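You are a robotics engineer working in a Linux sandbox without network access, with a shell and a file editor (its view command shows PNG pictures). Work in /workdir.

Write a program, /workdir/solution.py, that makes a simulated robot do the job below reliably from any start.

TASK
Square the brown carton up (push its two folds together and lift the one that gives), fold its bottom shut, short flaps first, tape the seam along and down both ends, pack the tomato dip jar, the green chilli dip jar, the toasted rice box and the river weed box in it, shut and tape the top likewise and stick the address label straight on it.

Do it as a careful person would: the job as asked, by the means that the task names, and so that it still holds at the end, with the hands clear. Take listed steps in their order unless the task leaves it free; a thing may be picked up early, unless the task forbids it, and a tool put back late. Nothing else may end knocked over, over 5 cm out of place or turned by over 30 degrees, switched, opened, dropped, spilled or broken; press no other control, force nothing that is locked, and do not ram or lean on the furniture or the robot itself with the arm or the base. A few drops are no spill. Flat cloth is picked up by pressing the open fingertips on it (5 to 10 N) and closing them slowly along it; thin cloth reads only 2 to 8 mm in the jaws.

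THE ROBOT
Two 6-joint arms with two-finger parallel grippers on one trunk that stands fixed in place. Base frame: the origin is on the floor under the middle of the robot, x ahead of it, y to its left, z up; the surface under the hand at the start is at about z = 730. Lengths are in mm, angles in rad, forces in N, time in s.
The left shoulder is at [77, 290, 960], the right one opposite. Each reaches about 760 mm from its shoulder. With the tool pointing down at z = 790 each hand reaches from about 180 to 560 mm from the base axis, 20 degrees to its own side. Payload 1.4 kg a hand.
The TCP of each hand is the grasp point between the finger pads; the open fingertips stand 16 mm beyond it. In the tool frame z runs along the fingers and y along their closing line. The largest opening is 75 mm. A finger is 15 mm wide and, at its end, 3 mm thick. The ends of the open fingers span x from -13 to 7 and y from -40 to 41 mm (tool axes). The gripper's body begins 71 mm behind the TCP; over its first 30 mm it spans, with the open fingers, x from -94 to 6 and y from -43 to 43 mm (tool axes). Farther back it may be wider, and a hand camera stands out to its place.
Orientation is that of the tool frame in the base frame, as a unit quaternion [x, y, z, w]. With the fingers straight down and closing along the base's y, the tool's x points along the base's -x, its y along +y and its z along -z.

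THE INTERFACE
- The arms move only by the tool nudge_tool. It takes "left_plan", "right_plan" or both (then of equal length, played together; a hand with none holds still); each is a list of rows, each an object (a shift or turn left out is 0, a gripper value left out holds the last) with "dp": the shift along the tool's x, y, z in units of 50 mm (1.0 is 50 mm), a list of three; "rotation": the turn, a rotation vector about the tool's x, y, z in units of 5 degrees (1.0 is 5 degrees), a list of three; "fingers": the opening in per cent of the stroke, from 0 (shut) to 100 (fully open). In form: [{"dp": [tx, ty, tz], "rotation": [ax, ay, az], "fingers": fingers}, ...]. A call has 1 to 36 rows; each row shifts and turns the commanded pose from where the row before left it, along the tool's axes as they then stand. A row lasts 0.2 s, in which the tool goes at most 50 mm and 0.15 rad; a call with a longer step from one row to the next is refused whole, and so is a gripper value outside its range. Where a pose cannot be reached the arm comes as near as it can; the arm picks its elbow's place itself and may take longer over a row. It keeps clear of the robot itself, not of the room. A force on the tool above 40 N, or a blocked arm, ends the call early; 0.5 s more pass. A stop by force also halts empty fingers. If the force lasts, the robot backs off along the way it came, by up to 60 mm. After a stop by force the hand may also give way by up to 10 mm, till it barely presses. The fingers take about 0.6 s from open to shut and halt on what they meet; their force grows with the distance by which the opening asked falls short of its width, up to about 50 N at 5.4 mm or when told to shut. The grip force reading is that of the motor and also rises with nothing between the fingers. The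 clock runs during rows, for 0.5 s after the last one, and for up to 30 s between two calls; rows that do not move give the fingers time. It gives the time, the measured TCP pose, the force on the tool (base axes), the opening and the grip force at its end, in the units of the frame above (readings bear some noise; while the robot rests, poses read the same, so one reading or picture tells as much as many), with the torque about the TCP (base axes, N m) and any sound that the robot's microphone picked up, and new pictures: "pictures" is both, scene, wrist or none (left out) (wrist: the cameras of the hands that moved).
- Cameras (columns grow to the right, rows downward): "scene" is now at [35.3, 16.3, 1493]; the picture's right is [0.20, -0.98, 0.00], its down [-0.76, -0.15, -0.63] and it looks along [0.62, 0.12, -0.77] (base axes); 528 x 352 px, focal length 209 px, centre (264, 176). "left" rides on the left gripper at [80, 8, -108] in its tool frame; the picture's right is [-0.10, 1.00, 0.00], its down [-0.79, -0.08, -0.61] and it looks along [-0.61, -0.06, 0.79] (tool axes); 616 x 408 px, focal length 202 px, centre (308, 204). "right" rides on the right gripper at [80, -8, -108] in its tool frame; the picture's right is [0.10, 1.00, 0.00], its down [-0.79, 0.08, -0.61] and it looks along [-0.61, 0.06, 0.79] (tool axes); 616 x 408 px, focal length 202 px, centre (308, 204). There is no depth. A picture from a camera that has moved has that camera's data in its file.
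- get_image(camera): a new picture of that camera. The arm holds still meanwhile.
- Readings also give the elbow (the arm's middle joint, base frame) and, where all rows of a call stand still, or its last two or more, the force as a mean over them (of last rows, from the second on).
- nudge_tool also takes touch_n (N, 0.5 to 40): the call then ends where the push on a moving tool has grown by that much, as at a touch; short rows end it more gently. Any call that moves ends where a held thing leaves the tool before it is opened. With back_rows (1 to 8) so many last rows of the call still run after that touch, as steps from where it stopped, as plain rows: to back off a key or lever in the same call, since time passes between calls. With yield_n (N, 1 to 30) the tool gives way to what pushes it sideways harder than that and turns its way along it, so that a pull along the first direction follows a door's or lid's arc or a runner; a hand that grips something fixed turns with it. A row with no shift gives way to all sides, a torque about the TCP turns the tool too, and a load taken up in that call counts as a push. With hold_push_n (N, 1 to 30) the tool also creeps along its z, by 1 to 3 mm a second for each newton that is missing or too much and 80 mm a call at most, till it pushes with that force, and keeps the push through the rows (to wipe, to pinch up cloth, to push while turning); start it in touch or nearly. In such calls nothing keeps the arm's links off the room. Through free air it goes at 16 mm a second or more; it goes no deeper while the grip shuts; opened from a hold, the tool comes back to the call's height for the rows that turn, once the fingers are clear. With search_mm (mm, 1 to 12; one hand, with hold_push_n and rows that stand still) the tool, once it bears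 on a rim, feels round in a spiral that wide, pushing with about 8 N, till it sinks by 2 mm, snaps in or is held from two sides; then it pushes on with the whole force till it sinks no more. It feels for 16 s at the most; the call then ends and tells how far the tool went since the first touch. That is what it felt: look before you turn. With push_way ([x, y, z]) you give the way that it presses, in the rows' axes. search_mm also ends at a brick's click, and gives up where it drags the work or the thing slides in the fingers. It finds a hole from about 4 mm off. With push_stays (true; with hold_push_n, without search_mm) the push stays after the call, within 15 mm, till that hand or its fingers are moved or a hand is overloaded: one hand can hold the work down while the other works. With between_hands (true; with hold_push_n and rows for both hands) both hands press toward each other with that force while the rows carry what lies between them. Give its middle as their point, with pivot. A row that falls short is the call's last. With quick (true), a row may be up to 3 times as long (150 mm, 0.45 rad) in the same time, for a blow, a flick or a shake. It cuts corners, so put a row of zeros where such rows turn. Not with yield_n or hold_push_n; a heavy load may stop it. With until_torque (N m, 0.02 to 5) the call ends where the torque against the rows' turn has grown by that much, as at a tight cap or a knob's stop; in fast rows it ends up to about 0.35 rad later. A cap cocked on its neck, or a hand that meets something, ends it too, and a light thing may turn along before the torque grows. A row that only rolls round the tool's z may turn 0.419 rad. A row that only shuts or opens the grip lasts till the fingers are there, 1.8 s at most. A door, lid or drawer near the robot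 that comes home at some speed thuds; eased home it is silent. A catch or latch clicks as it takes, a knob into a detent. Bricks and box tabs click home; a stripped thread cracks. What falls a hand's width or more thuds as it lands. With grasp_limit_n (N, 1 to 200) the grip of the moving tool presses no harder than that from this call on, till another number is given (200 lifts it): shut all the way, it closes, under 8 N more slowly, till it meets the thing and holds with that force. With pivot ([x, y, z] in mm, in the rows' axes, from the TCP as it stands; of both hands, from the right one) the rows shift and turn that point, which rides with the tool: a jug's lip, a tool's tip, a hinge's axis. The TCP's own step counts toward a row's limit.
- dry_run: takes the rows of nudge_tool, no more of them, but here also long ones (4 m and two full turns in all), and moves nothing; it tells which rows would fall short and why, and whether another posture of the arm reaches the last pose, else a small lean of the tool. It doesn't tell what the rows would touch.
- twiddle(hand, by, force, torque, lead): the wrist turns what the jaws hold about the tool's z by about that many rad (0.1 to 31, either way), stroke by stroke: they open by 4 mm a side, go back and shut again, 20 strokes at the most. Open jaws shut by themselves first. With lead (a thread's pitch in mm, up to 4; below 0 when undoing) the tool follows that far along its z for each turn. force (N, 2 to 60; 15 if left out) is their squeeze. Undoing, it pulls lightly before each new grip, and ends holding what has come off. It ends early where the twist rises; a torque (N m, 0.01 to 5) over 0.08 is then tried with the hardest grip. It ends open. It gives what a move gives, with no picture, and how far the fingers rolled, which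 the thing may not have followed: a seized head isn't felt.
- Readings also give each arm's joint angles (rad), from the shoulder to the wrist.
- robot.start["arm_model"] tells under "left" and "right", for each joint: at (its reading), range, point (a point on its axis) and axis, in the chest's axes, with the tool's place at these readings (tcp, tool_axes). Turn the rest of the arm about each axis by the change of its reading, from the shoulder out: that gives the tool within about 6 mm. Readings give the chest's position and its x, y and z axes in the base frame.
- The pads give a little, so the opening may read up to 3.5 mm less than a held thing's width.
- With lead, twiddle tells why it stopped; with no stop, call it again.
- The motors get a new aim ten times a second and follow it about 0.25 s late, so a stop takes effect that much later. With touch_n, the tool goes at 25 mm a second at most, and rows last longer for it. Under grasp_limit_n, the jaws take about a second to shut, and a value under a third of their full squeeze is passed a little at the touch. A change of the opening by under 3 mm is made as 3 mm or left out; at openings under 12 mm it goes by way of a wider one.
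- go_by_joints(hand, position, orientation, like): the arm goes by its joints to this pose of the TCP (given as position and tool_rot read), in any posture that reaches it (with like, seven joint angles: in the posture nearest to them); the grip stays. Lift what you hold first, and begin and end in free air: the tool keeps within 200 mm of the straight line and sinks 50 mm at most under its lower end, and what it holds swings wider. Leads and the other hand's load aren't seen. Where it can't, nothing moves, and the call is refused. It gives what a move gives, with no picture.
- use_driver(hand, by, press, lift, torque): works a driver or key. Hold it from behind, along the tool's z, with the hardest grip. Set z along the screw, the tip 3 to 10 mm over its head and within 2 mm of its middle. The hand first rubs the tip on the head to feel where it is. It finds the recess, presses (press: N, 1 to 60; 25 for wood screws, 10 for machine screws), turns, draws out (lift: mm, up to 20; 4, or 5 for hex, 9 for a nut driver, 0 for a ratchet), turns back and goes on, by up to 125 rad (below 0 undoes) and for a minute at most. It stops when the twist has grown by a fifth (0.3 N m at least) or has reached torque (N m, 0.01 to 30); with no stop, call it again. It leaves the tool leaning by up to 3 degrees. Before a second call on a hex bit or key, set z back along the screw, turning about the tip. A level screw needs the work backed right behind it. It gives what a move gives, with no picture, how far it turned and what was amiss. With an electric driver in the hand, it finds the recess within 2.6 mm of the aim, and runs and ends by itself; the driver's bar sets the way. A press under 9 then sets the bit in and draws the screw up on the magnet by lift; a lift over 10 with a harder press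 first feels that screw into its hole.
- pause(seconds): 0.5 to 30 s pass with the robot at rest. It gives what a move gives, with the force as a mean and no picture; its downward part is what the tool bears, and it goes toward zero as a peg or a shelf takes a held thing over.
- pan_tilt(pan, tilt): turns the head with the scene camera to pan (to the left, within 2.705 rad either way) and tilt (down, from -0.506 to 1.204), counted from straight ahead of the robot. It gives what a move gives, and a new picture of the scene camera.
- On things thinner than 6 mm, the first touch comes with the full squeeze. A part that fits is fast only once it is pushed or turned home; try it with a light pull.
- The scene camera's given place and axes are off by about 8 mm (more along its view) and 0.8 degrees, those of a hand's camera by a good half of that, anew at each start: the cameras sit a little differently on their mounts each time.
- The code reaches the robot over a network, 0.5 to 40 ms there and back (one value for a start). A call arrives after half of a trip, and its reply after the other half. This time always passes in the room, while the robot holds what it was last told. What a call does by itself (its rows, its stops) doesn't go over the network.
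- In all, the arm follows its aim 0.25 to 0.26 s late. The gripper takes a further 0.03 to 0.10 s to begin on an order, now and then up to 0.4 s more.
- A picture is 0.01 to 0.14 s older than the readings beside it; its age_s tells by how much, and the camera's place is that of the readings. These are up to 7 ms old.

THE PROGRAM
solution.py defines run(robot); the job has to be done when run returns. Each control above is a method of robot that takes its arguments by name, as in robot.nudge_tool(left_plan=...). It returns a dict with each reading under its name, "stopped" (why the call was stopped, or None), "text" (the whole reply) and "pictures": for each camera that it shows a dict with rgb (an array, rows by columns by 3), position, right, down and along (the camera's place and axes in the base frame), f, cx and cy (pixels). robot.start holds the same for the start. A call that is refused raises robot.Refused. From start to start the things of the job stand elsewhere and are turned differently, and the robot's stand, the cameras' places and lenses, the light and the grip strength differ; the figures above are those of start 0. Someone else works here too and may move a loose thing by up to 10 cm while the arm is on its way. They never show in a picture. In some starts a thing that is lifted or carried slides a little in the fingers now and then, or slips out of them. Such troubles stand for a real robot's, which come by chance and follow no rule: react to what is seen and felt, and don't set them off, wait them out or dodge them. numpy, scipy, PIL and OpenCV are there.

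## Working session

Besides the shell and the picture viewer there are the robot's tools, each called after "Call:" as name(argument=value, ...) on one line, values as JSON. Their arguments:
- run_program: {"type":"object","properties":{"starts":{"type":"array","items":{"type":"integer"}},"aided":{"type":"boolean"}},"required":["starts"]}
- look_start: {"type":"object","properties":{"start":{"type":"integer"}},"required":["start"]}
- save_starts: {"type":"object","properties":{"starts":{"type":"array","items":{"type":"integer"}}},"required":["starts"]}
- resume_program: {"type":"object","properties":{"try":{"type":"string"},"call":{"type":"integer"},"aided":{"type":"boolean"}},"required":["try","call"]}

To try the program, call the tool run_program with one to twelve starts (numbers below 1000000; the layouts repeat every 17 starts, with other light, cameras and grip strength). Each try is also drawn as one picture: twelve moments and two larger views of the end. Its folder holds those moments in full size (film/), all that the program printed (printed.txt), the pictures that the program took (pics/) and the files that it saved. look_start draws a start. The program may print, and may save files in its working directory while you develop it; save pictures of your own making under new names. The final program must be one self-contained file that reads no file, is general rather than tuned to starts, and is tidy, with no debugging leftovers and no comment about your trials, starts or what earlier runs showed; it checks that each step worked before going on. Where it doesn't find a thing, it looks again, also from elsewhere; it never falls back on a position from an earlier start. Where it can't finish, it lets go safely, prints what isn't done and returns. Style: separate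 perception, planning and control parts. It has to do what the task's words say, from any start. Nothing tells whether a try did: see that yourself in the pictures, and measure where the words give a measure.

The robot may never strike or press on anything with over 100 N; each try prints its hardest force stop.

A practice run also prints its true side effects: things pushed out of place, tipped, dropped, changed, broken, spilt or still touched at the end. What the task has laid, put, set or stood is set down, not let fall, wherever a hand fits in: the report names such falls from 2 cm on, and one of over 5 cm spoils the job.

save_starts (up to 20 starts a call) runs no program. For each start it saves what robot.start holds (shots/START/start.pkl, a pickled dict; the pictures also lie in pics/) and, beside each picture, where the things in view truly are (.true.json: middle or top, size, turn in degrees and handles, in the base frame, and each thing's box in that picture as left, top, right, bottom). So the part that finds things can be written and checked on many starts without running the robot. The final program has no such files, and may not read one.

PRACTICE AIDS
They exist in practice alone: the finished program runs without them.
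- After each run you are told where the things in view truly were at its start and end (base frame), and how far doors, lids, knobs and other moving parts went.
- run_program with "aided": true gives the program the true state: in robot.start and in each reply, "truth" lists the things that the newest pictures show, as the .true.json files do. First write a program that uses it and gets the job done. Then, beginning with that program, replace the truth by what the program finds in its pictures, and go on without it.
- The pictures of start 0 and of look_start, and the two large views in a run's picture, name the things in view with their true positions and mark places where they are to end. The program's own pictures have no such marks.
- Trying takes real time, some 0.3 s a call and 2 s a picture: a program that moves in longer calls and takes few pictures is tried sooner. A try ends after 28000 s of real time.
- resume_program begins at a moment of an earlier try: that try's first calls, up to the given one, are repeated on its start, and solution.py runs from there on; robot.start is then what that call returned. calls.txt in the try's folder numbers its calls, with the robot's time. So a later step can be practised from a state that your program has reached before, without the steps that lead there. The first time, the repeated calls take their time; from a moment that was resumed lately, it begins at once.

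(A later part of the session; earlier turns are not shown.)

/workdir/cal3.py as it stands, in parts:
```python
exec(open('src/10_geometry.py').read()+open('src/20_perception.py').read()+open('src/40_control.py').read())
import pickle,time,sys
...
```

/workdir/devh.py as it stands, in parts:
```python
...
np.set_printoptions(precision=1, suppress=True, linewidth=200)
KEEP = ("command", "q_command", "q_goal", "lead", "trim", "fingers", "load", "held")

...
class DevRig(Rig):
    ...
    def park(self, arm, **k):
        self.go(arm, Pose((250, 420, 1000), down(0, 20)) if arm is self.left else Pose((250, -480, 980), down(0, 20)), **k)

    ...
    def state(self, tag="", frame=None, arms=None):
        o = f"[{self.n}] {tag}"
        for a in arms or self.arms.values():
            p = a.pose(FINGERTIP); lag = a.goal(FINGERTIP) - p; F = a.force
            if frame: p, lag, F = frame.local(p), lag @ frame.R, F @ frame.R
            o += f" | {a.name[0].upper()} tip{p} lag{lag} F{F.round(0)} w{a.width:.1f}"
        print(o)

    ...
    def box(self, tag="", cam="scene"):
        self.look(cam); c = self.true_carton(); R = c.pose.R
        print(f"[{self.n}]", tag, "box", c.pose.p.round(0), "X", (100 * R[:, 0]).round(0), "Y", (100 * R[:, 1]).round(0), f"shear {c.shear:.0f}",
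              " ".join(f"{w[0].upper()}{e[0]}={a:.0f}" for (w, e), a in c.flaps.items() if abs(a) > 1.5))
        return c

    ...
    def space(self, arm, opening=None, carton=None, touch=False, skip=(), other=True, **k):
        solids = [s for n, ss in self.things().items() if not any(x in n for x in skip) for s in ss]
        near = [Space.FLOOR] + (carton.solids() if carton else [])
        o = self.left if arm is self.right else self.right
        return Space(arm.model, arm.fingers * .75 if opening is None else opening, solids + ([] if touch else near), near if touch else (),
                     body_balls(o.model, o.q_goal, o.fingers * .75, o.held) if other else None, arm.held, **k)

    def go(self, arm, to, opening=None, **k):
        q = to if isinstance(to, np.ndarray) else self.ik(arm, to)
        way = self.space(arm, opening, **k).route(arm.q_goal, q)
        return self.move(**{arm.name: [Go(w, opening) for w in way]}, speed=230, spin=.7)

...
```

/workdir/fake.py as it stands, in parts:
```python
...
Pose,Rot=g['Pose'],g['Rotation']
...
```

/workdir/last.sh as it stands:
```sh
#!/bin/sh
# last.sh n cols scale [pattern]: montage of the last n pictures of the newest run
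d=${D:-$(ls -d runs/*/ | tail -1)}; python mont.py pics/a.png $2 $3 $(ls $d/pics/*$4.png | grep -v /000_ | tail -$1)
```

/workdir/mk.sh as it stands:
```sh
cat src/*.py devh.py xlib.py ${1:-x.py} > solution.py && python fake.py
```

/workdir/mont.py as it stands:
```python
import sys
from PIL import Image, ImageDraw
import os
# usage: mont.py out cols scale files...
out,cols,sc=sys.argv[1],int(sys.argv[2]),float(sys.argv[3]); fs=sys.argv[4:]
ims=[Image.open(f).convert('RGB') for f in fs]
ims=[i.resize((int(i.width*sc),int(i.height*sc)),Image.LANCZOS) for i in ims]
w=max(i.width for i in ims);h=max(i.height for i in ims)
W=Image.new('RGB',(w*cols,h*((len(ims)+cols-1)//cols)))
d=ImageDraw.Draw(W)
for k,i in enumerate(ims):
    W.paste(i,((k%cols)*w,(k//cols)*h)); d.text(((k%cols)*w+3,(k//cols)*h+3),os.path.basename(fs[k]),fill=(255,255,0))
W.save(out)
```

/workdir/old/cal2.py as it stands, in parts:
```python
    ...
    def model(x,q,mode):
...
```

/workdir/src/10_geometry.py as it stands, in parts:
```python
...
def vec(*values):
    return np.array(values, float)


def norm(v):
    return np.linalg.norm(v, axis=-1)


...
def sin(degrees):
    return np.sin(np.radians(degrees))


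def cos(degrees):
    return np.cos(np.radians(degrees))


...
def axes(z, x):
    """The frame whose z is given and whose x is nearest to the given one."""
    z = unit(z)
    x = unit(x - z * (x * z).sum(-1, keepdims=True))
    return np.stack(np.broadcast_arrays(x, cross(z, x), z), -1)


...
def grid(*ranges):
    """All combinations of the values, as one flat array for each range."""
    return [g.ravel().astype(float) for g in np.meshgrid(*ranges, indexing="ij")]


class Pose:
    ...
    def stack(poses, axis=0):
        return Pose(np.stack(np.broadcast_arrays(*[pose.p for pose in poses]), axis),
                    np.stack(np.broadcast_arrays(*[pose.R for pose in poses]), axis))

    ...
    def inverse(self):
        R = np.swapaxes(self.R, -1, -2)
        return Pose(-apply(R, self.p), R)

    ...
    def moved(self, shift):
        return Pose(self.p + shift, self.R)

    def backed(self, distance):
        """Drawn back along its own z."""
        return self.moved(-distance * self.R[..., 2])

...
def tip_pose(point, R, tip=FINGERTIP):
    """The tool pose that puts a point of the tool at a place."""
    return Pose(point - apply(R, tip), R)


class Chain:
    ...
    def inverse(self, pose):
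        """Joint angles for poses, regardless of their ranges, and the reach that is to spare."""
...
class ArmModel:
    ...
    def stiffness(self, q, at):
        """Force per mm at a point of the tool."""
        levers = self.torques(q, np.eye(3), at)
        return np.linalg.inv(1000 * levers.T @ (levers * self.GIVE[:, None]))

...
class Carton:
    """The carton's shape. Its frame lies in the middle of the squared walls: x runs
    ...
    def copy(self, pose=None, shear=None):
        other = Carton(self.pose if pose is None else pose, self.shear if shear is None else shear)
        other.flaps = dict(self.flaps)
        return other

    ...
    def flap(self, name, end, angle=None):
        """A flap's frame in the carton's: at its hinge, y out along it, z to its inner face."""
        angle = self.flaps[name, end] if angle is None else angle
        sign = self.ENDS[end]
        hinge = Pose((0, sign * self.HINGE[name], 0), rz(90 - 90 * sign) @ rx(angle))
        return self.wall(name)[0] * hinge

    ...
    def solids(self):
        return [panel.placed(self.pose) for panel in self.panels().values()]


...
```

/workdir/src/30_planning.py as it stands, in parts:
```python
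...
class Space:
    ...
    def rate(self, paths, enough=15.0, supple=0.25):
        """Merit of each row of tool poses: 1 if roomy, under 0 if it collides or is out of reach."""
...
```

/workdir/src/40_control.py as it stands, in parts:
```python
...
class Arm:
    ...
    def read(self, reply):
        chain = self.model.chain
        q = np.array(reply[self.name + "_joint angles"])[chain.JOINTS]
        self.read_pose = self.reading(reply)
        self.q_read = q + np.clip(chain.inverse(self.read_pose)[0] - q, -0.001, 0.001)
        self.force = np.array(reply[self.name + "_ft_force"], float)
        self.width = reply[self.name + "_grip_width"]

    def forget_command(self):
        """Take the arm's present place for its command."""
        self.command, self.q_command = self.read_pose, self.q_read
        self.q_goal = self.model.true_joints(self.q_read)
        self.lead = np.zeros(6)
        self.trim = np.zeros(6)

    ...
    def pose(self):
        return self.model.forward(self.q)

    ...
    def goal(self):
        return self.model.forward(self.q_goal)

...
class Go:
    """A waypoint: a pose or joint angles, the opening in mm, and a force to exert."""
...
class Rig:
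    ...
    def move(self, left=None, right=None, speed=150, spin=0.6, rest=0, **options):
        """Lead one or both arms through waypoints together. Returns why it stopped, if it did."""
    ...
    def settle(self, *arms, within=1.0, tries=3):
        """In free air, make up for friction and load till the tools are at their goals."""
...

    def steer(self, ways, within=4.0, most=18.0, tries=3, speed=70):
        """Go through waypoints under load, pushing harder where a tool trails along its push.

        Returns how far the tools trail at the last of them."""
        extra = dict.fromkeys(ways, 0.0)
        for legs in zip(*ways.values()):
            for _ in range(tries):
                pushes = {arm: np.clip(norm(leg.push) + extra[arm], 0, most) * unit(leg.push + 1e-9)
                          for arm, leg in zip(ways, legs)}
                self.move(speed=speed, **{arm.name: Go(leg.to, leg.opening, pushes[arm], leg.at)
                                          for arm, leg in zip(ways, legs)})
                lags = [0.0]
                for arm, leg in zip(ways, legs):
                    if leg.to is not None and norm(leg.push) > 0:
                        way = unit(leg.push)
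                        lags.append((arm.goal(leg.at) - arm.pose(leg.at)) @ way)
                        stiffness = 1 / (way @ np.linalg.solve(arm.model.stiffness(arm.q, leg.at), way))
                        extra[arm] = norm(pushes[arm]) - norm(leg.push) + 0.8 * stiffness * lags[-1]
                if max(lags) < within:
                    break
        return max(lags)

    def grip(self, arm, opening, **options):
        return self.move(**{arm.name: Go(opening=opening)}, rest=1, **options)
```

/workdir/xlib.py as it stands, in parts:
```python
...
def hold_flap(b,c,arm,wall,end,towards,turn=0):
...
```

Call:
resume_program(try="039_start5", call=212, aided=true)

```text
start 5: the program ran to its end; ended at 291 s after 59 calls; force stops 0; side effects: carton front bottom is still touched; picture: runs/040_start5/film.png
truly, at the start (base frame, mm): brown carton middle [442.0, -131.0, 732.0], turned -83.0 degrees; tomato dip jar middle [474.0, 133.0, 763.0], turned -75.0 degrees; brown carton inside top [400.0, -136.0, 808.0], turned -83.0 degrees; green chilli dip jar middle [381.0, 132.0, 763.0], turned -157.0 degrees; toasted rice box middle [627.0, 25.0, 750.0], turned 73.0 degrees; river weed box middle [582.0, 121.0, 747.0], turned -123.0 degrees; address label middle [736.0, 132.0, 805.0], turned -97.0 degrees; brown carton left bottom flap middle [356.0, -112.0, 738.0], turned to 0.0 degrees (shut 90.0, open 0.0); brown carton front bottom flap middle [356.0, -142.0, 732.0], turned to 0.0 degrees (shut 90.0, open 0.0); brown carton left wall middle [438.0, -101.0, 738.0], turned to 2.0 degrees (shut 90.0, open 0.0); brown carton back bottom flap middle [376.0, -291.0, 741.0], turned to 0.0 degrees (shut 90.0, open 0.0); black die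 middle [516.0, 440.0, 742.0], turned -90.0 degrees; brass die middle [516.0, 360.0, 742.0], turned -90.0 degrees; brown carton back wall middle [461.0, -280.0, 741.0], turned to 178.0 degrees (shut 90.0, open 0.0); brown carton left top flap middle [520.0, -91.0, 738.0], turned to 0.0 degrees (shut 90.0, open 0.0); brown carton front top flap middle [528.0, -120.0, 732.0], turned to 0.0 degrees (shut 90.0, open 0.0)
truly, at the end (base frame, mm): brown carton middle [333.0, -69.0, 850.0], turned -96.0 degrees; tomato dip jar middle [474.0, 133.0, 763.0], turned -75.0 degrees; brown carton inside top [408.0, -77.0, 894.0], turned -96.0 degrees; green chilli dip jar middle [381.0, 132.0, 763.0], turned -157.0 degrees; toasted rice box middle [627.0, 25.0, 750.0], turned 73.0 degrees; river weed box middle [582.0, 121.0, 747.0], turned -123.0 degrees; address label middle [736.0, 132.0, 805.0], turned -97.0 degrees; brown carton left bottom flap middle [413.0, -10.0, 897.0], turned to 89.2 degrees (shut 90.0, open 0.0); brown carton back bottom flap middle [463.0, -86.0, 934.0], turned to 31.2 degrees (shut 90.0, open 0.0); brown carton left wall middle [419.0, 28.0, 852.0], turned to 88.4 degrees (shut 90.0, open 0.0); brown carton front bottom flap middle [368.0, -73.0, 908.0], turned to 76.0 degrees (shut 90.0, open 0.0); brown carton right bottom flap middle [402.0, -147.0, 897.0], turned to 88.4 degrees (shut 90.0, open 0.0); brown carton back wall middle [485.0, -88.0, 854.0], turned to 91.6 degrees (shut 90.0, open 0.0); brown carton left top flap middle [422.0, 26.0, 769.0], turned to 2.7 degrees (shut 90.0, open 0.0); brown carton right wall middle [398.0, -185.0, 852.0], turned to 88.4 degrees (shut 90.0, open 0.0); brown carton front top flap middle [335.0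, -69.0, 763.0], turned to 0.7 degrees (shut 90.0, open 0.0)
truly, parts that move: brown carton left bottom flap turns from 90 (shut) to 0 (open) degrees: 0 at the start, 0 to 89.2 on the way, 89.2 at the end; brown carton front bottom flap turns from 90 (shut) to 0 (open) degrees: 0 at the start, -1.4 to 76.8 on the way, 76 at the end; brown carton left wall turns from 90 (shut) to 0 (open) degrees: 2 at the start, 2 to 92.4 on the way, 88.4 at the end; brown carton back bottom flap turns from 90 (shut) to 0 (open) degrees: 0 at the start, -6.9 to 55.8 on the way, 31.2 at the end; brown carton back wall turns from 90 (shut) to 0 (open) degrees: 178 at the start, 87.6 to 178 on the way, 91.6 at the end; brown carton left top flap turns from 90 (shut) to 0 (open) degrees: 0 at the start, 0 to 4.3 on the way, 2.7 at the end; brown carton front top flap turns from 90 (shut) to 0 (open) degrees: 0 at the start, 0 to 3.9 on the way, 0.7 at the end; brown carton right bottom flap turns from 90 (shut) to 0 (open) degrees: 73.1 at the start, 72.9 to 102.7 on the way, 88.4 at the end
44 f 10.0 k 0.13 shift [-15.1   8.2   0. ] lag [-10.    5.7   5.8] F [ 6. -1.  4.]
[249] goal 71 at 64 rho 46 f 11.3 k 0.15 shift [-14.2   8.    0. ] lag [-13.4   5.   -2.7] F [ 6. -0. 12.]
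[250] goal 80 at 66 rho 38 f 12.8 k 0.17 shift [-13.9   7.8   0. ] lag [-22.6   3.2  -6.4] F [ 4.  0. 14.]
[251]  box [406. -79. 852.] X [  -8. -100.   -0.] Y [   3.   -0. -100.] shear 88 Fb=77 Rb=88 Bb=55 Lb=89 Lt=4
[252] goal 82 at 65 rho 37 f 14.4 k 0.17 shift [-14.   8.   0.] lag [-23.6   2.6  -8.1] F [ 5.  0. 14.]
[253] goal 81 at 66 rho 37 f 16.2 k 0.17 shift [-13.9   8.2   0. ] lag [-23.1   2.6  -6.6] F [ 5.  0. 16.]
[254] goal 82 at 68 rho 36 f 17.0 k 0.18 shift [-13.7   7.9   0. ] lag [-23.8   2.6  -6.9] F [ 4. -0. 16.]
[255] goal 84 at 66 rho 35 f 17.0 k 0.18 shift [-14.    8.1   0. ] lag [-25.1   2.6  -8.9] F [ 4.  0. 16.]
[256]  box [406. -78. 851.] X [  -8. -100.    0.] Y [   3.   -0. -100.] shear 88 Fb=77 Rb=88 Bb=55 Bt=-2 Lb=89 Lt=4
[257] goal 82 at 68 rho 35 f 17.0 k 0.18 shift [-13.7   8.1   0. ] lag [-24.7   2.5  -6.6] F [ 4. -1. 16.]
[258] goal 84 at 68 rho 36 f 17.0 k 0.18 shift [-13.6   8.    0. ] lag [-24.2   2.8  -8.1] F [ 5. -2. 17.]
[259] goal 84 at 67 rho 35 f 17.0 k 0.18 shift [-13.6   8.1   0. ] lag [-24.9   2.5  -8.9] F [ 4. -0. 16.]
[260] goal 83 at 64 rho 35 f 17.0 k 0.17 shift [-13.8   8.2   0. ] lag [-25.6   2.5  -8.8] F [ 2.  0. 16.]
[261]  box [406. -78. 851.] X [  -8. -100.   -0.] Y [   3.   -0. -100.] shear 88 Fb=77 Rb=88 Bb=56 Bt=-2 Lb=89 Lt=4
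[262] goal 80 at 64 rho 35 f 17.0 k 0.17 shift [-14.2   8.5   0. ] lag [-25.1   2.2  -6.2] F [ 5. -0. 16.]
[263] goal 80 at 63 rho 34 f 17.0 k 0.16 shift [-14.5   8.4   0. ] lag [-26.    2.2  -6.4] F [ 5. -1. 15.]
[264] goal 79 at 64 rho 34 f 17.0 k 0.16 shift [-14.4   8.4   0. ] lag [-26.    2.4  -5.4] F [ 4. -1. 14.]
[265] goal 80 at 64 rho 34 f 17.0 k 0.16 shift [-14.3   8.4   0. ] lag [-26.1   2.3  -5.6] F [ 5.  0. 15.]
[266]  box [406. -78. 851.] X [  -8. -100.   -0.] Y [   3.   -0. -100.] shear 88 Fb=77 Rb=88 Bb=56 Bt=-2 Lb=89 Lt=4
[267] goal 80 at 64 rho 34 f 17.0 k 0.16 shift [-14.3   8.4   0. ] lag [-26.    2.3  -5.5] F [ 5.  1. 15.]
[268] goal 80 at 65 rho 34 f 17.0 k 0.17 shift [-14.1   8.7   0. ] lag [-25.4   2.3  -5.2] F [ 5. -1. 15.]
[269] down box [406. -78. 851.] X [  -8. -100.   -0.] Y [   3.   -0. -100.] shear 88 Fb=77 Rb=88 Bb=56 Bt=-2 Lb=89 Lt=4
[271] free box [404. -79. 852.] X [  -9. -100.   -0.] Y [   3.   -0. -100.] shear 88 Fb=76 Rb=88 Bb=31 Bt=-2 Lb=89 Lt=3
calls 271
```

```bash
cd /workdir; sed -n 1,32p runs/040_start5/printed.txt | cut -c1-170; ./last.sh 1 1 1.5 scene
```

```text
[213] released box [435. -84. 854.] X [   4. -100.   -0.] Y [   0.    0. -100.] shear 89 Rb=73 Bb=-7 Lb=85
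hold 75.0 -80.0 0.0 0.0 0.56
   width 2.6
[221]  box [433. -85. 854.] X [   4. -100.   -0.] Y [   0.    0. -100.] shear 89 Rb=73 Bb=-7 Lb=85
right right p s r 20.0 0.0 -30.0 m 1.0 d [ 29.6  17.1 -94. ] x [-45.5 -84.  -29.6] slope 0.58
[227] goal 89 at 104 rho 43 f 7.4 k 0.27 shift [-0.4 -0.8  0. ] lag [ 7.7  5.2 13.4] F [ 1. -1.  2.]
[228] down box [432. -85. 854.] X [   4. -100.    0.] Y [   0.   -0. -100.] shear 89 Rb=102 Bb=-7 Lb=85
[229]  | L tip[377.8 -27.3 950.6] lag[-2.2 -1.  -1.4] F[-3.  1.  5.] w2.6 | R tip[ 455.7 -140.1  890.2] lag[ 8.5  6.6 13.5] F[2. 0. 2.] w0.0
[230] 25 box [433. -87. 854.] X [   3. -100.   -0.] Y [  -0.    0. -100.] shear 90 Fb=22 Rb=102 Bb=-7 Lb=85
[231]  | L tip[394.5 -26.6 938.2] lag[-1.  -1.1 -2.7] F[-1. -1.  8.] w2.6 | R tip[ 454.2 -139.7  889.6] lag[10.   6.2 14. ] F[0. 0. 2.] w0.0
[232] 50 box [431. -87. 854.] X [   1. -100.   -0.] Y [  -0.    0. -100.] shear 91 Fb=46 Rb=102 Bb=-7 Lb=86
[233]  | L tip[403.1 -24.6 918. ] lag[ 0.9 -2.6 -2.6] F[-0. -2.  7.] w2.6 | R tip[ 453.8 -139.4  889.4] lag[10.4  5.9 14.2] F[1. 1. 2.] w0.0
[234] 75 box [429. -85. 854.] X [   3. -100.    0.] Y [   0.   -0. -100.] shear 89 Fb=72 Ft=4 Rb=103 Bb=-7 Lb=89
[236] up box [429. -85. 854.] X [   3. -100.    0.] Y [   0.   -0. -100.] shear 89 Fb=72 Ft=4 Rb=88 Bb=-7 Lb=89
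right back p s r 20.0 -20.0 -60.0 m 0.91 d [ 10.5  45.7 -88.3] x [  9.2 -88.9 -44.9] slope 0.37
[242] goal 9 at 16 rho 41 f 3.7 k 0.11 shift [-2.  3.  0.] lag [8.8 0.9 9.5] F [3. 0. 1.]
[243] goal 32 at 27 rho 45 f 5.1 k 0.11 shift [-8.   5.5  0. ] lag [-1.8  2.5  4.9] F [ 6. -1.  2.]
[244] goal 43 at 34 rho 43 f 6.4 k 0.11 shift [-13.5   7.7   0. ] lag [-8.8  4.5  4.2] F [ 7. -1.  4.]
[245] goal 50 at 37 rho 42 f 7.6 k 0.12 shift [-14.9   8.1   0. ] lag [-15.8   6.8   2.3] F [ 6. -2.  4.]
[246]  box [407. -79. 852.] X [  -8. -100.   -0.] Y [   3.    0. -100.] shear 88 Fb=76 Rb=88 Bb=21 Lb=89 Lt=4
[247] goal 53 at 40 rho 43 f 8.8 k 0.12 shift [-14.8   8.1   0. ] lag [-17.6   6.2   0.7] F [ 8. -1.  6.]
[248] goal 56 at 55 rho 44 f 10.0 k 0.13 shift [-15.1   8.2   0. ] lag [-10.    5.7   5.8] F [ 6. -1.  4.]
[249] goal 71 at 64 rho 46 f 11.3 k 0.15 shift [-14.2   8.    0. ] lag [-13.4   5.   -2.7] F [ 6. -0. 12.]
[250] goal 80 at 66 rho 38 f 12.8 k 0.17 shift [-13.9   7.8   0. ] lag [-22.6   3.2  -6.4] F [ 4.  0. 14.]
[251]  box [406. -79. 852.] X [  -8. -100.   -0.] Y [   3.   -0. -100.] shear 88 Fb=77 Rb=88 Bb=55 Lb=89 Lt=4
[252] goal 82 at 65 rho 37 f 14.4 k 0.17 shift [-14.   8.   0.] lag [-23.6   2.6  -8.1] F [ 5.  0. 14.]
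[253] goal 81 at 66 rho 37 f 16.2 k 0.17 shift [-13.9   8.2   0. ] lag [-23.1   2.6  -6.6] F [ 5.  0. 16.]
[254] goal 82 at 68 rho 36 f 17.0 k 0.18 shift [-13.7   7.9   0. ] lag [-23.8   2.6  -6.9] F [ 4. -0. 16.]
[255] goal 84 at 66 rho 35 f 17.0 k 0.18 shift [-14.    8.1   0. ] lag [-25.1   2.6  -8.9] F [ 4.  0. 16.]
[256]  box [406. -78. 851.] X [  -8. -100.    0.] Y [   3.   -0. -100.] shear 88 Fb=77 Rb=88 Bb=55 Bt=-2 Lb=89 Lt=4
[257] goal 82 at 68 rho 35 f 17.0 k 0.18 shift [-13.7   8.1   0. ] lag [-24.7   2.5  -6.6] F [ 4. -1. 16.]
[258] goal 84 at 68 rho 36 f 17.0 k 0.18 shift [-13.6   8.    0. ] lag [-24.2   2.8  -8.1] F [ 5. -2. 17.]
```

View /workdir/pics/a.png

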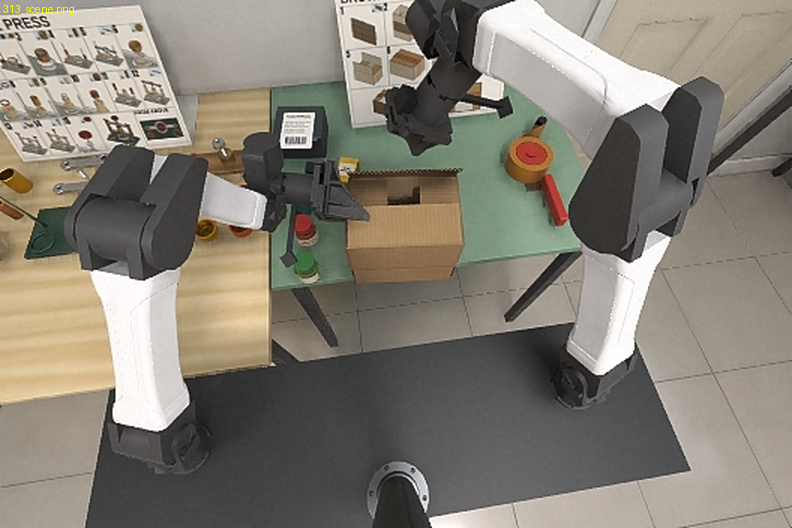

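```bash
cd /workdir
cat >> xlib.py <<'E'

def turn_flap(b,c,arm,wall,end,g,angles):
    b.move(**{arm.name:[Go(c.pose*c.flap(wall,end,t)*g,push=-3*Z,at=vec(0,0,0)) for t in angles]},speed=60,spin=.5)

def let_go(b,c,arm,wall,end,g,angles):
    P=[c.pose*c.flap(wall,end,t)*g for t in angles]
    b.move(**{arm.name:[Go(p,push=0*Z) for p in P]},speed=60,spin=.5); b.grip(arm,30); b.move(**{arm.name:P[-1].backed(55)},speed=80)

def plan_shut(b,c,end,x,arm):
    up=Carton.ENDS[end]*c.pose.R[:,1]; right=c.pose.R[:,0]*np.sign(c.pose.R[:,0]@-Y)
    lean,tip,f=grid(range(30,66,5),(0,),(1,-1))
    Rm=axes(-up*cos(lean)[:,None]+right*sin(lean)[:,None],f[:,None]*right)
    def at(a,k):
        corner=np.stack([np.where(f[k]>0,-13,7),0*f[k],16+0*f[k]],-1)
        return tip_pose(c.pose.p+right*x+up*(48+3.5+64*cos(a)),Rm[k],corner),corner
    k=np.arange(len(f)); sp=b.space(arm,60,other=False); c2=c.copy(); c2.flaps.update({(w,end):90 for w in Carton.HINGE}); sp.near=c2.solids()
    m=sp.rate(Pose.stack([at(a,k)[0] for a in (0,45,90)],1)); print('shut',np.c_[lean,f,m*100].astype(int).tolist())
    i=int(np.argmax(m-np.abs(lean-45)/100))
    return lambda a:at(a,i)
E
cat > x.py <<'E'
RESUME=('040_start5',236)
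def main(b):
    L,R=b.left,b.right
    c=b.box()
    gl=(c.pose*c.flap('front','bottom')).inverse()*L.pose
    g=hold_flap(b,c,R,'back','bottom',-Y,turn=80); b.box()
    turn_flap(b,c,R,'back','bottom',g,(25,50,70,84)); b.state(); b.box()
    turn_flap(b,c,L,'front','bottom',gl,(84,)); b.state(); b.box()
    let_go(b,c,L,'front','bottom',gl,(65,44)); c2=b.box()
    let_go(b,c,R,'back','bottom',g,(65,44)); c=b.box()
    b.park(R,carton=c)
    at=plan_shut(b,c,'bottom',-55,L)
    b.go(L,at(20)[0],75,carton=c); b.settle(L); c=b.box('ready'); b.state()
    for a,f in ((45,3),(55,8),(65,13),(75,17),(85,20),(90,22),(90,26),(90,18)):
        P,t=at(a); b.move(left=Go(P,opening=min(75,2*(75-64*sin(a))-3),push=-f*Z,at=t),speed=50); b.state(f'{a} {f}',arms=[L]); b.box()
E
./mk.sh; python fake.py 5 v | grep -E 'shut|hold'
```

```text
ok
calls 276
hold 75.0 -60.0 180.0 0.0 0.26
shut [[30, 1, -61], [30, -1, 100], [35, 1, -61], [35, -1, 100], [40, 1, -63], [40, -1, 100], [45, 1, -68], [45, -1, 100], [50, 1, -77], [50, -1, 100], [55, 1, -90], [55, -1, 100], [60, 1, -110], [60, -1, 98], [65, 1, -137], [65, -1, 87]]
```

Call:
resume_program(try="040_start5", call=236, aided=true)

```text
start 5: the program ran to its end; ended at 302 s after 30 calls; force stops 0; side effects: carton front bottom is still touched; picture: runs/041_start5/film.png
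truly, at the start (base frame, mm): brown carton middle [442.0, -131.0, 732.0], turned -83.0 degrees; tomato dip jar middle [474.0, 133.0, 763.0], turned -75.0 degrees; brown carton inside top [400.0, -136.0, 808.0], turned -83.0 degrees; green chilli dip jar middle [381.0, 132.0, 763.0], turned -157.0 degrees; toasted rice box middle [627.0, 25.0, 750.0], turned 73.0 degrees; river weed box middle [582.0, 121.0, 747.0], turned -123.0 degrees; address label middle [736.0, 132.0, 805.0], turned -97.0 degrees; brown carton left bottom flap middle [356.0, -112.0, 738.0], turned to 0.0 degrees (shut 90.0, open 0.0); brown carton front bottom flap middle [356.0, -142.0, 732.0], turned to 0.0 degrees (shut 90.0, open 0.0); brown carton left wall middle [438.0, -101.0, 738.0], turned to 2.0 degrees (shut 90.0, open 0.0); brown carton back bottom flap middle [376.0, -291.0, 741.0], turned to 0.0 degrees (shut 90.0, open 0.0); black die middle [516.0, 440.0, 742.0], turned -90.0 degrees; brass die middle [516.0, 360.0, 742.0], turned -90.0 degrees; brown carton back wall middle [461.0, -280.0, 741.0], turned to 178.0 degrees (shut 90.0, open 0.0); brown carton left top flap middle [520.0, -91.0, 738.0], turned to 0.0 degrees (shut 90.0, open 0.0); brown carton front top flap middle [528.0, -120.0, 732.0], turned to 0.0 degrees (shut 90.0, open 0.0)
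truly, at the end (base frame, mm): brown carton middle [357.0, -88.0, 850.0], turned -90.0 degrees; tomato dip jar middle [474.0, 133.0, 763.0], turned -75.0 degrees; brown carton inside top [433.0, -88.0, 894.0], turned -90.0 degrees; green chilli dip jar middle [381.0, 132.0, 763.0], turned -157.0 degrees; river weed box middle [582.0, 121.0, 747.0], turned -123.0 degrees; brown carton left bottom flap middle [432.0, -22.0, 897.0], turned to 88.5 degrees (shut 90.0, open 0.0); brown carton front bottom flap middle [383.0, -88.0, 925.0], turned to 46.7 degrees (shut 90.0, open 0.0); brown carton left wall middle [434.0, 16.0, 852.0], turned to 87.8 degrees (shut 90.0, open 0.0); brown carton back bottom flap middle [485.0, -94.0, 931.0], turned to 38.4 degrees (shut 90.0, open 0.0); brown carton right bottom flap middle [434.0, -160.0, 897.0], turned to 88.2 degrees (shut 90.0, open 0.0); brown carton back wall middle [511.0, -94.0, 854.0], turned to 92.2 degrees (shut 90.0, open 0.0); brown carton front top flap middle [342.0, -88.0, 767.0], turned to -27.2 degrees (shut 90.0, open 0.0); brown carton right wall middle [434.0, -198.0, 852.0], turned to 87.8 degrees (shut 90.0, open 0.0); brown carton right top flap middle [436.0, -197.0, 770.0], turned to 1.6 degrees (shut 90.0, open 0.0); copper die middle [516.0, 280.0, 742.0], turned -90.0 degrees; red tape gun middle [566.0, -437.0, 759.0], turned -1.0 degrees
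truly, parts that move: brown carton left bottom flap turns from 90 (shut) to 0 (open) degrees: 0 at the start, 0 to 89.4 on the way, 88.5 at the end; brown carton front bottom flap turns from 90 (shut) to 0 (open) degrees: 0 at the start, -1.4 to 77.7 on the way, 46.7 at the end; brown carton left wall turns from 90 (shut) to 0 (open) degrees: 2 at the start, 2 to 92.4 on the way, 87.8 at the end; brown carton back bottom flap turns from 90 (shut) to 0 (open) degrees: 0 at the start, -6.9 to 74.4 on the way, 38.4 at the end; brown carton back wall turns from 90 (shut) to 0 (open) degrees: 178 at the start, 87.6 to 178 on the way, 92.2 at the end; brown carton left top flap turns from 90 (shut) to 0 (open) degrees: 0 at the start, -1.5 to 0.9 on the way, -1.5 at the end; brown carton front top flap turns from 90 (shut) to 0 (open) degrees: 0 at the start, -60.4 to 7.3 on the way, -27.2 at the end; brown carton right bottom flap turns from 90 (shut) to 0 (open) degrees: 73.1 at the start, 72.9 to 102.7 on the way, 88.2 at the end
 -83. 854.] X [   2. -100.    0.] Y [   0.   -0. -100.] shear 88 Fb=73 Ft=3 Rb=88 Lb=89
[245]  | L tip[400.6 -26.  916.4] lag[ 3.4 -1.2 -0.9] F[-2. -5.  7.] w2.6 | R tip[ 462.4 -156.1  929.6] lag[ -2.3   8.5 -22.4] F[-1.  0. 24.] w8.8
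[246]  box [425. -86. 858.] X [  -0. -100.   -1.] Y [   4.    1. -100.] shear 87 Fb=77 Ft=2 Rb=89 Bb=59 Lb=89
[247]  | L tip[400.3 -23.7 912.5] lag[ 5.1 -0.8 -6. ] F[-1. -2.  8.] w2.4 | R tip[ 461.7 -154.   924.8] lag[ -1.5   6.4 -17.6] F[ 1.  1. 21.] w9.2
[248]  box [422. -85. 853.] X [  -0. -100.   -0.] Y [   1.    0. -100.] shear 87 Fb=77 Ft=7 Rb=89 Bb=60 Lb=89
[252]  box [434. -85. 861.] X [  -1. -100.    0.] Y [ 18.  -0. -98.] shear 88 Fb=44 Ft=-60 Rb=89 Bb=74 Lb=89
[256]  box [420. -85. 852.] X [   0. -100.   -0.] Y [   3.    0. -100.] shear 88 Fb=44 Ft=-27 Rb=88 Bb=39 Lb=88
shut [[30, 1, -54], [30, -1, 100], [35, 1, -53], [35, -1, 100], [40, 1, -54], [40, -1, 100], [45, 1, -58], [45, -1, 100], [50, 1, -65], [50, -1, 100], [55, 1, -78], [55, -1, 100], [60, 1, -95], [60, -1, 98], [65, 1, -121], [65, -1, 87]]
[261] ready box [420. -85. 852.] X [   0. -100.    0.] Y [   3.   -0. -100.] shear 88 Fb=44 Ft=-27 Rb=88 Bb=39 Lb=88
[261]  | L tip[416.9 -34.5 967.5] lag[-0.4 -0.4  0.9] F[-0.  0.  0.] w75.0 | R tip[ 262.7 -477.6  979.5] lag[ -7.2  -2.4 -14.6] F[ 1. -0.  1.] w29.6
[262] 45 3 | L tip[409.  -27.4 943.9] lag[ 8.  -7.5  9.6] F[ 3. -1.  1.] w56.0
[263]  box [420. -85. 852.] X [  -0. -100.   -0.] Y [   3.    0. -100.] shear 88 Fb=45 Ft=-27 Rb=88 Bb=39 Lb=88
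[264] 55 8 | L tip[399.6 -17.6 919.6] lag[ 17.6 -17.3  25.3] F[-3.  2.  2.] w42.0
[265]  box [426. -85. 852.] X [  -3. -100.   -0.] Y [   3.    0. -100.] shear 88 Fb=56 Ft=-27 Rb=88 Bb=38 Lb=89
   STOP stopped in row 4 (left hand): the held thing left the tool; the commanded pose is now the measured one
Traceback (most recent call last):
  File "solution.py", line 1198, in run
    try: main(b)
         ~~~~^^^
  File "solution.py", line 1371, in main
    P,t=at(a); b.move(left=Go(P,opening=min(75,2*(75-64*sin(a))-3),push=-f*Z,at=t),speed=50); b.state(f'{a} {f}',arms=[L]); b.box()
               ~~~~~~^^^^^^^^^^^^^^^^^^^^^^^^^^^^^^^^^^^^^^^^^^^^^^^^^^^^^^^^^^^^^^^^^^^^^^^
  File "solution.py", line 1097, in move
    if stopped and not soft: raise Trouble("stopped: " + stopped[:80])
                             ^^^^^^^^^^^^^^^^^^^^^^^^^^^^^^^^^^^^^^^^^
<run_path>.Trouble: stopped: stopped in row 4 (left hand): the held thing left the tool; the commanded pose i
calls 266
```

```bash
cd /workdir
python - <<'E'
s=open('src/40_control.py').read()
a=s.index('    def steer('); e=s.index('    def grip(')
s=s[:a]+'''    def lean(self, arm, legs, within=6.0, most=24.0, tries=6, speed=70):
        """Go through waypoints in touch, pushing as much harder as the tool trails.

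        Returns how far it trails at the last of them."""
        for leg in legs:
            for _ in range(tries):
                self.move(speed=speed, **{arm.name: Go(leg.to, leg.opening, arm.push, leg.at)})
                lag = arm.goal(leg.at) - arm.pose(leg.at)
                if norm(lag) < within and leg is legs[-1]:
                    break
                push = arm.push + 0.9 * arm.model.stiffness(arm.q, leg.at) @ lag
                arm.push = push * min(1, most / norm(push))
                if norm(lag) < 2 * within and leg is not legs[-1]:
                    break
        return norm(lag)

'''+s[e:]
s=s.replace("        self.lead = np.zeros(6)\n","        self.lead, self.push = np.zeros(6), np.zeros(3)\n")
open('src/40_control.py','w').write(s)
E
sed -i 's/"lead", "trim", "fingers"/"lead", "push", "trim", "fingers"/' devh.py
cat > x.py <<'E'
RESUME=('041_start5',260)
def main(b):
    L,R=b.left,b.right
    c=b.box()
    at=plan_shut(b,c,'bottom',-55,L)
    b.watch=lambda:b.state(f'{L.push}',arms=[L])
    for a in (40,50,58,66,74,82,90):
        P,t=at(a); b.lean(L,[Go(P,opening=min(75,2*(75-64*sin(a))-3),at=t)],within=7 if a<90 else 2,tries=4); b.box(a)
E
./mk.sh
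```

```text
ok
calls 277
```

Call:
resume_program(try="041_start5", call=260, aided=true)

```text
start 5: the program ran to its end; ended at 313 s after 26 calls; force stops 0; side effects: carton back bottom is still touched; carton front bottom is still touched; picture: runs/042_start5/film.png
truly, at the start (base frame, mm): brown carton middle [442.0, -131.0, 732.0], turned -83.0 degrees; tomato dip jar middle [474.0, 133.0, 763.0], turned -75.0 degrees; brown carton inside top [400.0, -136.0, 808.0], turned -83.0 degrees; green chilli dip jar middle [381.0, 132.0, 763.0], turned -157.0 degrees; toasted rice box middle [627.0, 25.0, 750.0], turned 73.0 degrees; river weed box middle [582.0, 121.0, 747.0], turned -123.0 degrees; address label middle [736.0, 132.0, 805.0], turned -97.0 degrees; brown carton left bottom flap middle [356.0, -112.0, 738.0], turned to 0.0 degrees (shut 90.0, open 0.0); brown carton front bottom flap middle [356.0, -142.0, 732.0], turned to 0.0 degrees (shut 90.0, open 0.0); brown carton left wall middle [438.0, -101.0, 738.0], turned to 2.0 degrees (shut 90.0, open 0.0); brown carton back bottom flap middle [376.0, -291.0, 741.0], turned to 0.0 degrees (shut 90.0, open 0.0); black die middle [516.0, 440.0, 742.0], turned -90.0 degrees; brass die middle [516.0, 360.0, 742.0], turned -90.0 degrees; brown carton back wall middle [461.0, -280.0, 741.0], turned to 178.0 degrees (shut 90.0, open 0.0); brown carton left top flap middle [520.0, -91.0, 738.0], turned to 0.0 degrees (shut 90.0, open 0.0); brown carton front top flap middle [528.0, -120.0, 732.0], turned to 0.0 degrees (shut 90.0, open 0.0)
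truly, at the end (base frame, mm): brown carton middle [340.0, -90.0, 849.0], turned -85.0 degrees; tomato dip jar middle [474.0, 133.0, 763.0], turned -75.0 degrees; green chilli dip jar middle [381.0, 132.0, 763.0], turned -157.0 degrees; toasted rice box middle [627.0, 25.0, 750.0], turned 73.0 degrees; river weed box middle [582.0, 121.0, 747.0], turned -123.0 degrees; address label middle [736.0, 132.0, 805.0], turned -97.0 degrees; brown carton left bottom flap middle [409.0, -19.0, 896.0], turned to 90.2 degrees (shut 90.0, open 0.0); brown carton back bottom flap middle [454.0, -87.0, 901.0], turned to 90.3 degrees (shut 90.0, open 0.0); brown carton left wall middle [409.0, 19.0, 852.0], turned to 87.4 degrees (shut 90.0, open 0.0); brown carton front bottom flap middle [362.0, -88.0, 928.0], turned to 39.7 degrees (shut 90.0, open 0.0); brown carton back wall middle [494.0, -84.0, 854.0], turned to 92.6 degrees (shut 90.0, open 0.0); brown carton right bottom flap middle [423.0, -155.0, 896.0], turned to 90.0 degrees (shut 90.0, open 0.0); brown carton left top flap middle [411.0, 20.0, 769.0], turned to -0.3 degrees (shut 90.0, open 0.0); brown carton right wall middle [426.0, -194.0, 852.0], turned to 87.4 degrees (shut 90.0, open 0.0); brown carton front top flap middle [325.0, -92.0, 767.0], turned to -27.2 degrees (shut 90.0, open 0.0); brown carton right top flap middle [428.0, -192.0, 770.0], turned to 2.4 degrees (shut 90.0, open 0.0)
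truly, parts that move: brown carton left bottom flap turns from 90 (shut) to 0 (open) degrees: 0 at the start, 0 to 90.2 on the way, 90.2 at the end; brown carton front bottom flap turns from 90 (shut) to 0 (open) degrees: 0 at the start, 0 to 77.7 on the way, 39.7 at the end; brown carton left wall turns from 90 (shut) to 0 (open) degrees: 2 at the start, 2 to 89 on the way, 87.4 at the end; brown carton back bottom flap turns from 90 (shut) to 0 (open) degrees: 0 at the start, -6.9 to 90.3 on the way, 90.3 at the end; brown carton back wall turns from 90 (shut) to 0 (open) degrees: 178 at the start, 91 to 178 on the way, 92.6 at the end; brown carton left top flap turns from 90 (shut) to 0 (open) degrees: 0 at the start, -0.6 to 0.9 on the way, -0.3 at the end; brown carton front top flap turns from 90 (shut) to 0 (open) degrees: 0 at the start, -27.2 to 3.7 on the way, -27.2 at the end; brown carton right bottom flap turns from 90 (shut) to 0 (open) degrees: 88.3 at the start, 88.2 to 90 on the way, 90 at the end
], [65, 1, -121], [65, -1, 87]]
[262] [0. 0. 0.] | L tip[416.6 -35.4 959.5] lag[ 0.4  0.5 -2.1] F[ 1. -1.  0.] w65.0
[263] 40 box [420. -85. 852.] X [   0. -100.   -0.] Y [   3.    0. -100.] shear 88 Fb=44 Ft=-27 Rb=88 Bb=39 Lb=88
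[264] [0. 0. 0.] | L tip[419.7 -36.1 955.9] lag[-2.5  1.3 -6.5] F[ 0. -0.  0.] w49.0
[265] [ 0.  -0.4 -1.1] | L tip[419.2 -36.1 955.5] lag[-2.   1.2 -6.1] F[-1.  1.  1.] w49.0
[266] 50 box [414. -86. 852.] X [   2. -100.    0.] Y [   3.    0. -100.] shear 88 Fb=44 Ft=-27 Rb=88 Bb=40 Lb=88
[267] [ 0.  -0.4 -1.1] | L tip[419.4 -35.9 950.2] lag[-2.   1.1 -8. ] F[ 0. -0.  1.] w38.0
[268] [ 0.2 -1.  -2.6] | L tip[419.8 -35.5 947.3] lag[-2.4  0.6 -5. ] F[-2.  1.  1.] w38.0
[269] 58 box [410. -86. 852.] X [   4. -100.    0.] Y [   3.    0. -100.] shear 88 Fb=44 Ft=-27 Rb=88 Bb=45 Lb=88
[270] [ 0.2 -1.  -2.6] | L tip[421.  -37.6 939.6] lag[-3.4  2.8 -5.3] F[3. 0. 3.] w30.0
[271] 66 box [407. -86. 852.] X [   5. -100.    0.] Y [   3.    0. -100.] shear 88 Fb=44 Ft=-27 Rb=89 Bb=50 Lb=88
[272] [ 0.2 -1.  -2.6] | L tip[423.6 -38.3 934.1] lag[-5.8  3.4 -8.2] F[ 2. -0.  2.] w24.0
[273] [-0.1 -0.9 -3.6] | L tip[422.4 -38.4 932.5] lag[-4.6  3.5 -6.6] F[ 1. -2.  2.] w24.2
[274] [-0.5 -0.7 -4.3] | L tip[422.5 -36.6 931.4] lag[-4.7  1.7 -5.4] F[ 2. -0.  4.] w24.2
[275] [-0.8 -0.7 -4.9] | L tip[419.6 -37.7 929.5] lag[-1.8  2.8 -3.6] F[0. 0. 3.] w24.4
[276] 74 box [403. -84. 852.] X [   6. -100.    0.] Y [   3.   -0. -100.] shear 88 Fb=44 Ft=-27 Rb=89 Bb=59 Lb=88
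[277] [-0.8 -0.7 -4.9] | L tip[423.3 -38.4 931.5] lag[ -5.3   3.5 -14.2] F[1. 1. 8.] w22.2
[278] [-0.6 -1.5 -7.3] | L tip[423.8 -38.5 930.5] lag[ -5.8   3.6 -13.3] F[-0.  2. 10.] w22.4
[279] [-0.6 -2.  -9.4] | L tip[423.6 -38.7 929.2] lag[ -5.6   3.8 -12. ] F[-0.  1. 11.] w22.6
[280] [ -0.7  -2.4 -11.2] | L tip[422.4 -38.3 927.4] lag[ -4.4   3.4 -10.2] F[-1.  1. 11.] w23.2
[281] 82 box [408. -84. 852.] X [   6. -100.    0.] Y [   3.    0. -100.] shear 88 Fb=44 Ft=-27 Rb=89 Bb=66 Bt=3 Lb=88
[282] [ -0.7  -2.7 -12.8] | L tip[428.6 -38.8 926.5] lag[-10.3   3.9 -18.2] F[ 0.  3. 15.] w23.0
[283] [ -0.9  -3.5 -15.5] | L tip[429.8 -39.1 926.6] lag[-11.6   4.2 -18.3] F[-2.  4. 16.] w23.0
[284] [ -1.3  -4.3 -18.1] | L tip[416.3 -42.6 909. ] lag[ 2.   7.7 -0.7] F[-0.  1. 14.] w19.0
[285] [ -1.4  -2.5 -17.3] | L tip[411.  -43.1 909.3] lag[ 7.3  8.3 -1. ] F[ 1. -1. 14.] w19.2
[286] 90 box [412. -86. 852.] X [   9. -100.    0.] Y [   3.    0. -100.] shear 87 Fb=40 Ft=-27 Rb=90 Bb=90 Bt=3 Lb=90
calls 286
```

```bash
cd /workdir; cat > x.py <<'E'
RESUME=('042_start5',261)
def main(b):
    L,R=b.left,b.right
    c=b.box()
    at=plan_shut(b,c,'bottom',-55,L)
    top=c.pose((0,-51.5,0))[2]; P0,t=at(90); op=75
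    for i in range(22):
        h=L.pose(t)[2]-top
        op=min(op,np.interp(h,(4,14,24,32,38),(24,32,46,60,75)))
        goal=max(h-12,-3)
        b.move(left=Go(P0.moved(goal*Z),op,L.push,t),speed=70)
        lag=L.goal(t)-L.pose(t); push=L.push+.9*L.model.stiffness(L.q,t)@lag; L.push=push*min(1,28/norm(push))
        b.state(f'h{L.pose(t)[2]-top:.0f} {L.push}',arms=[L])
        if i%3==2: b.box()
        if goal<0 and norm(L.push)>27.9: break
    b.box()
E
./mk.sh
```

```text
ok
calls 292
```

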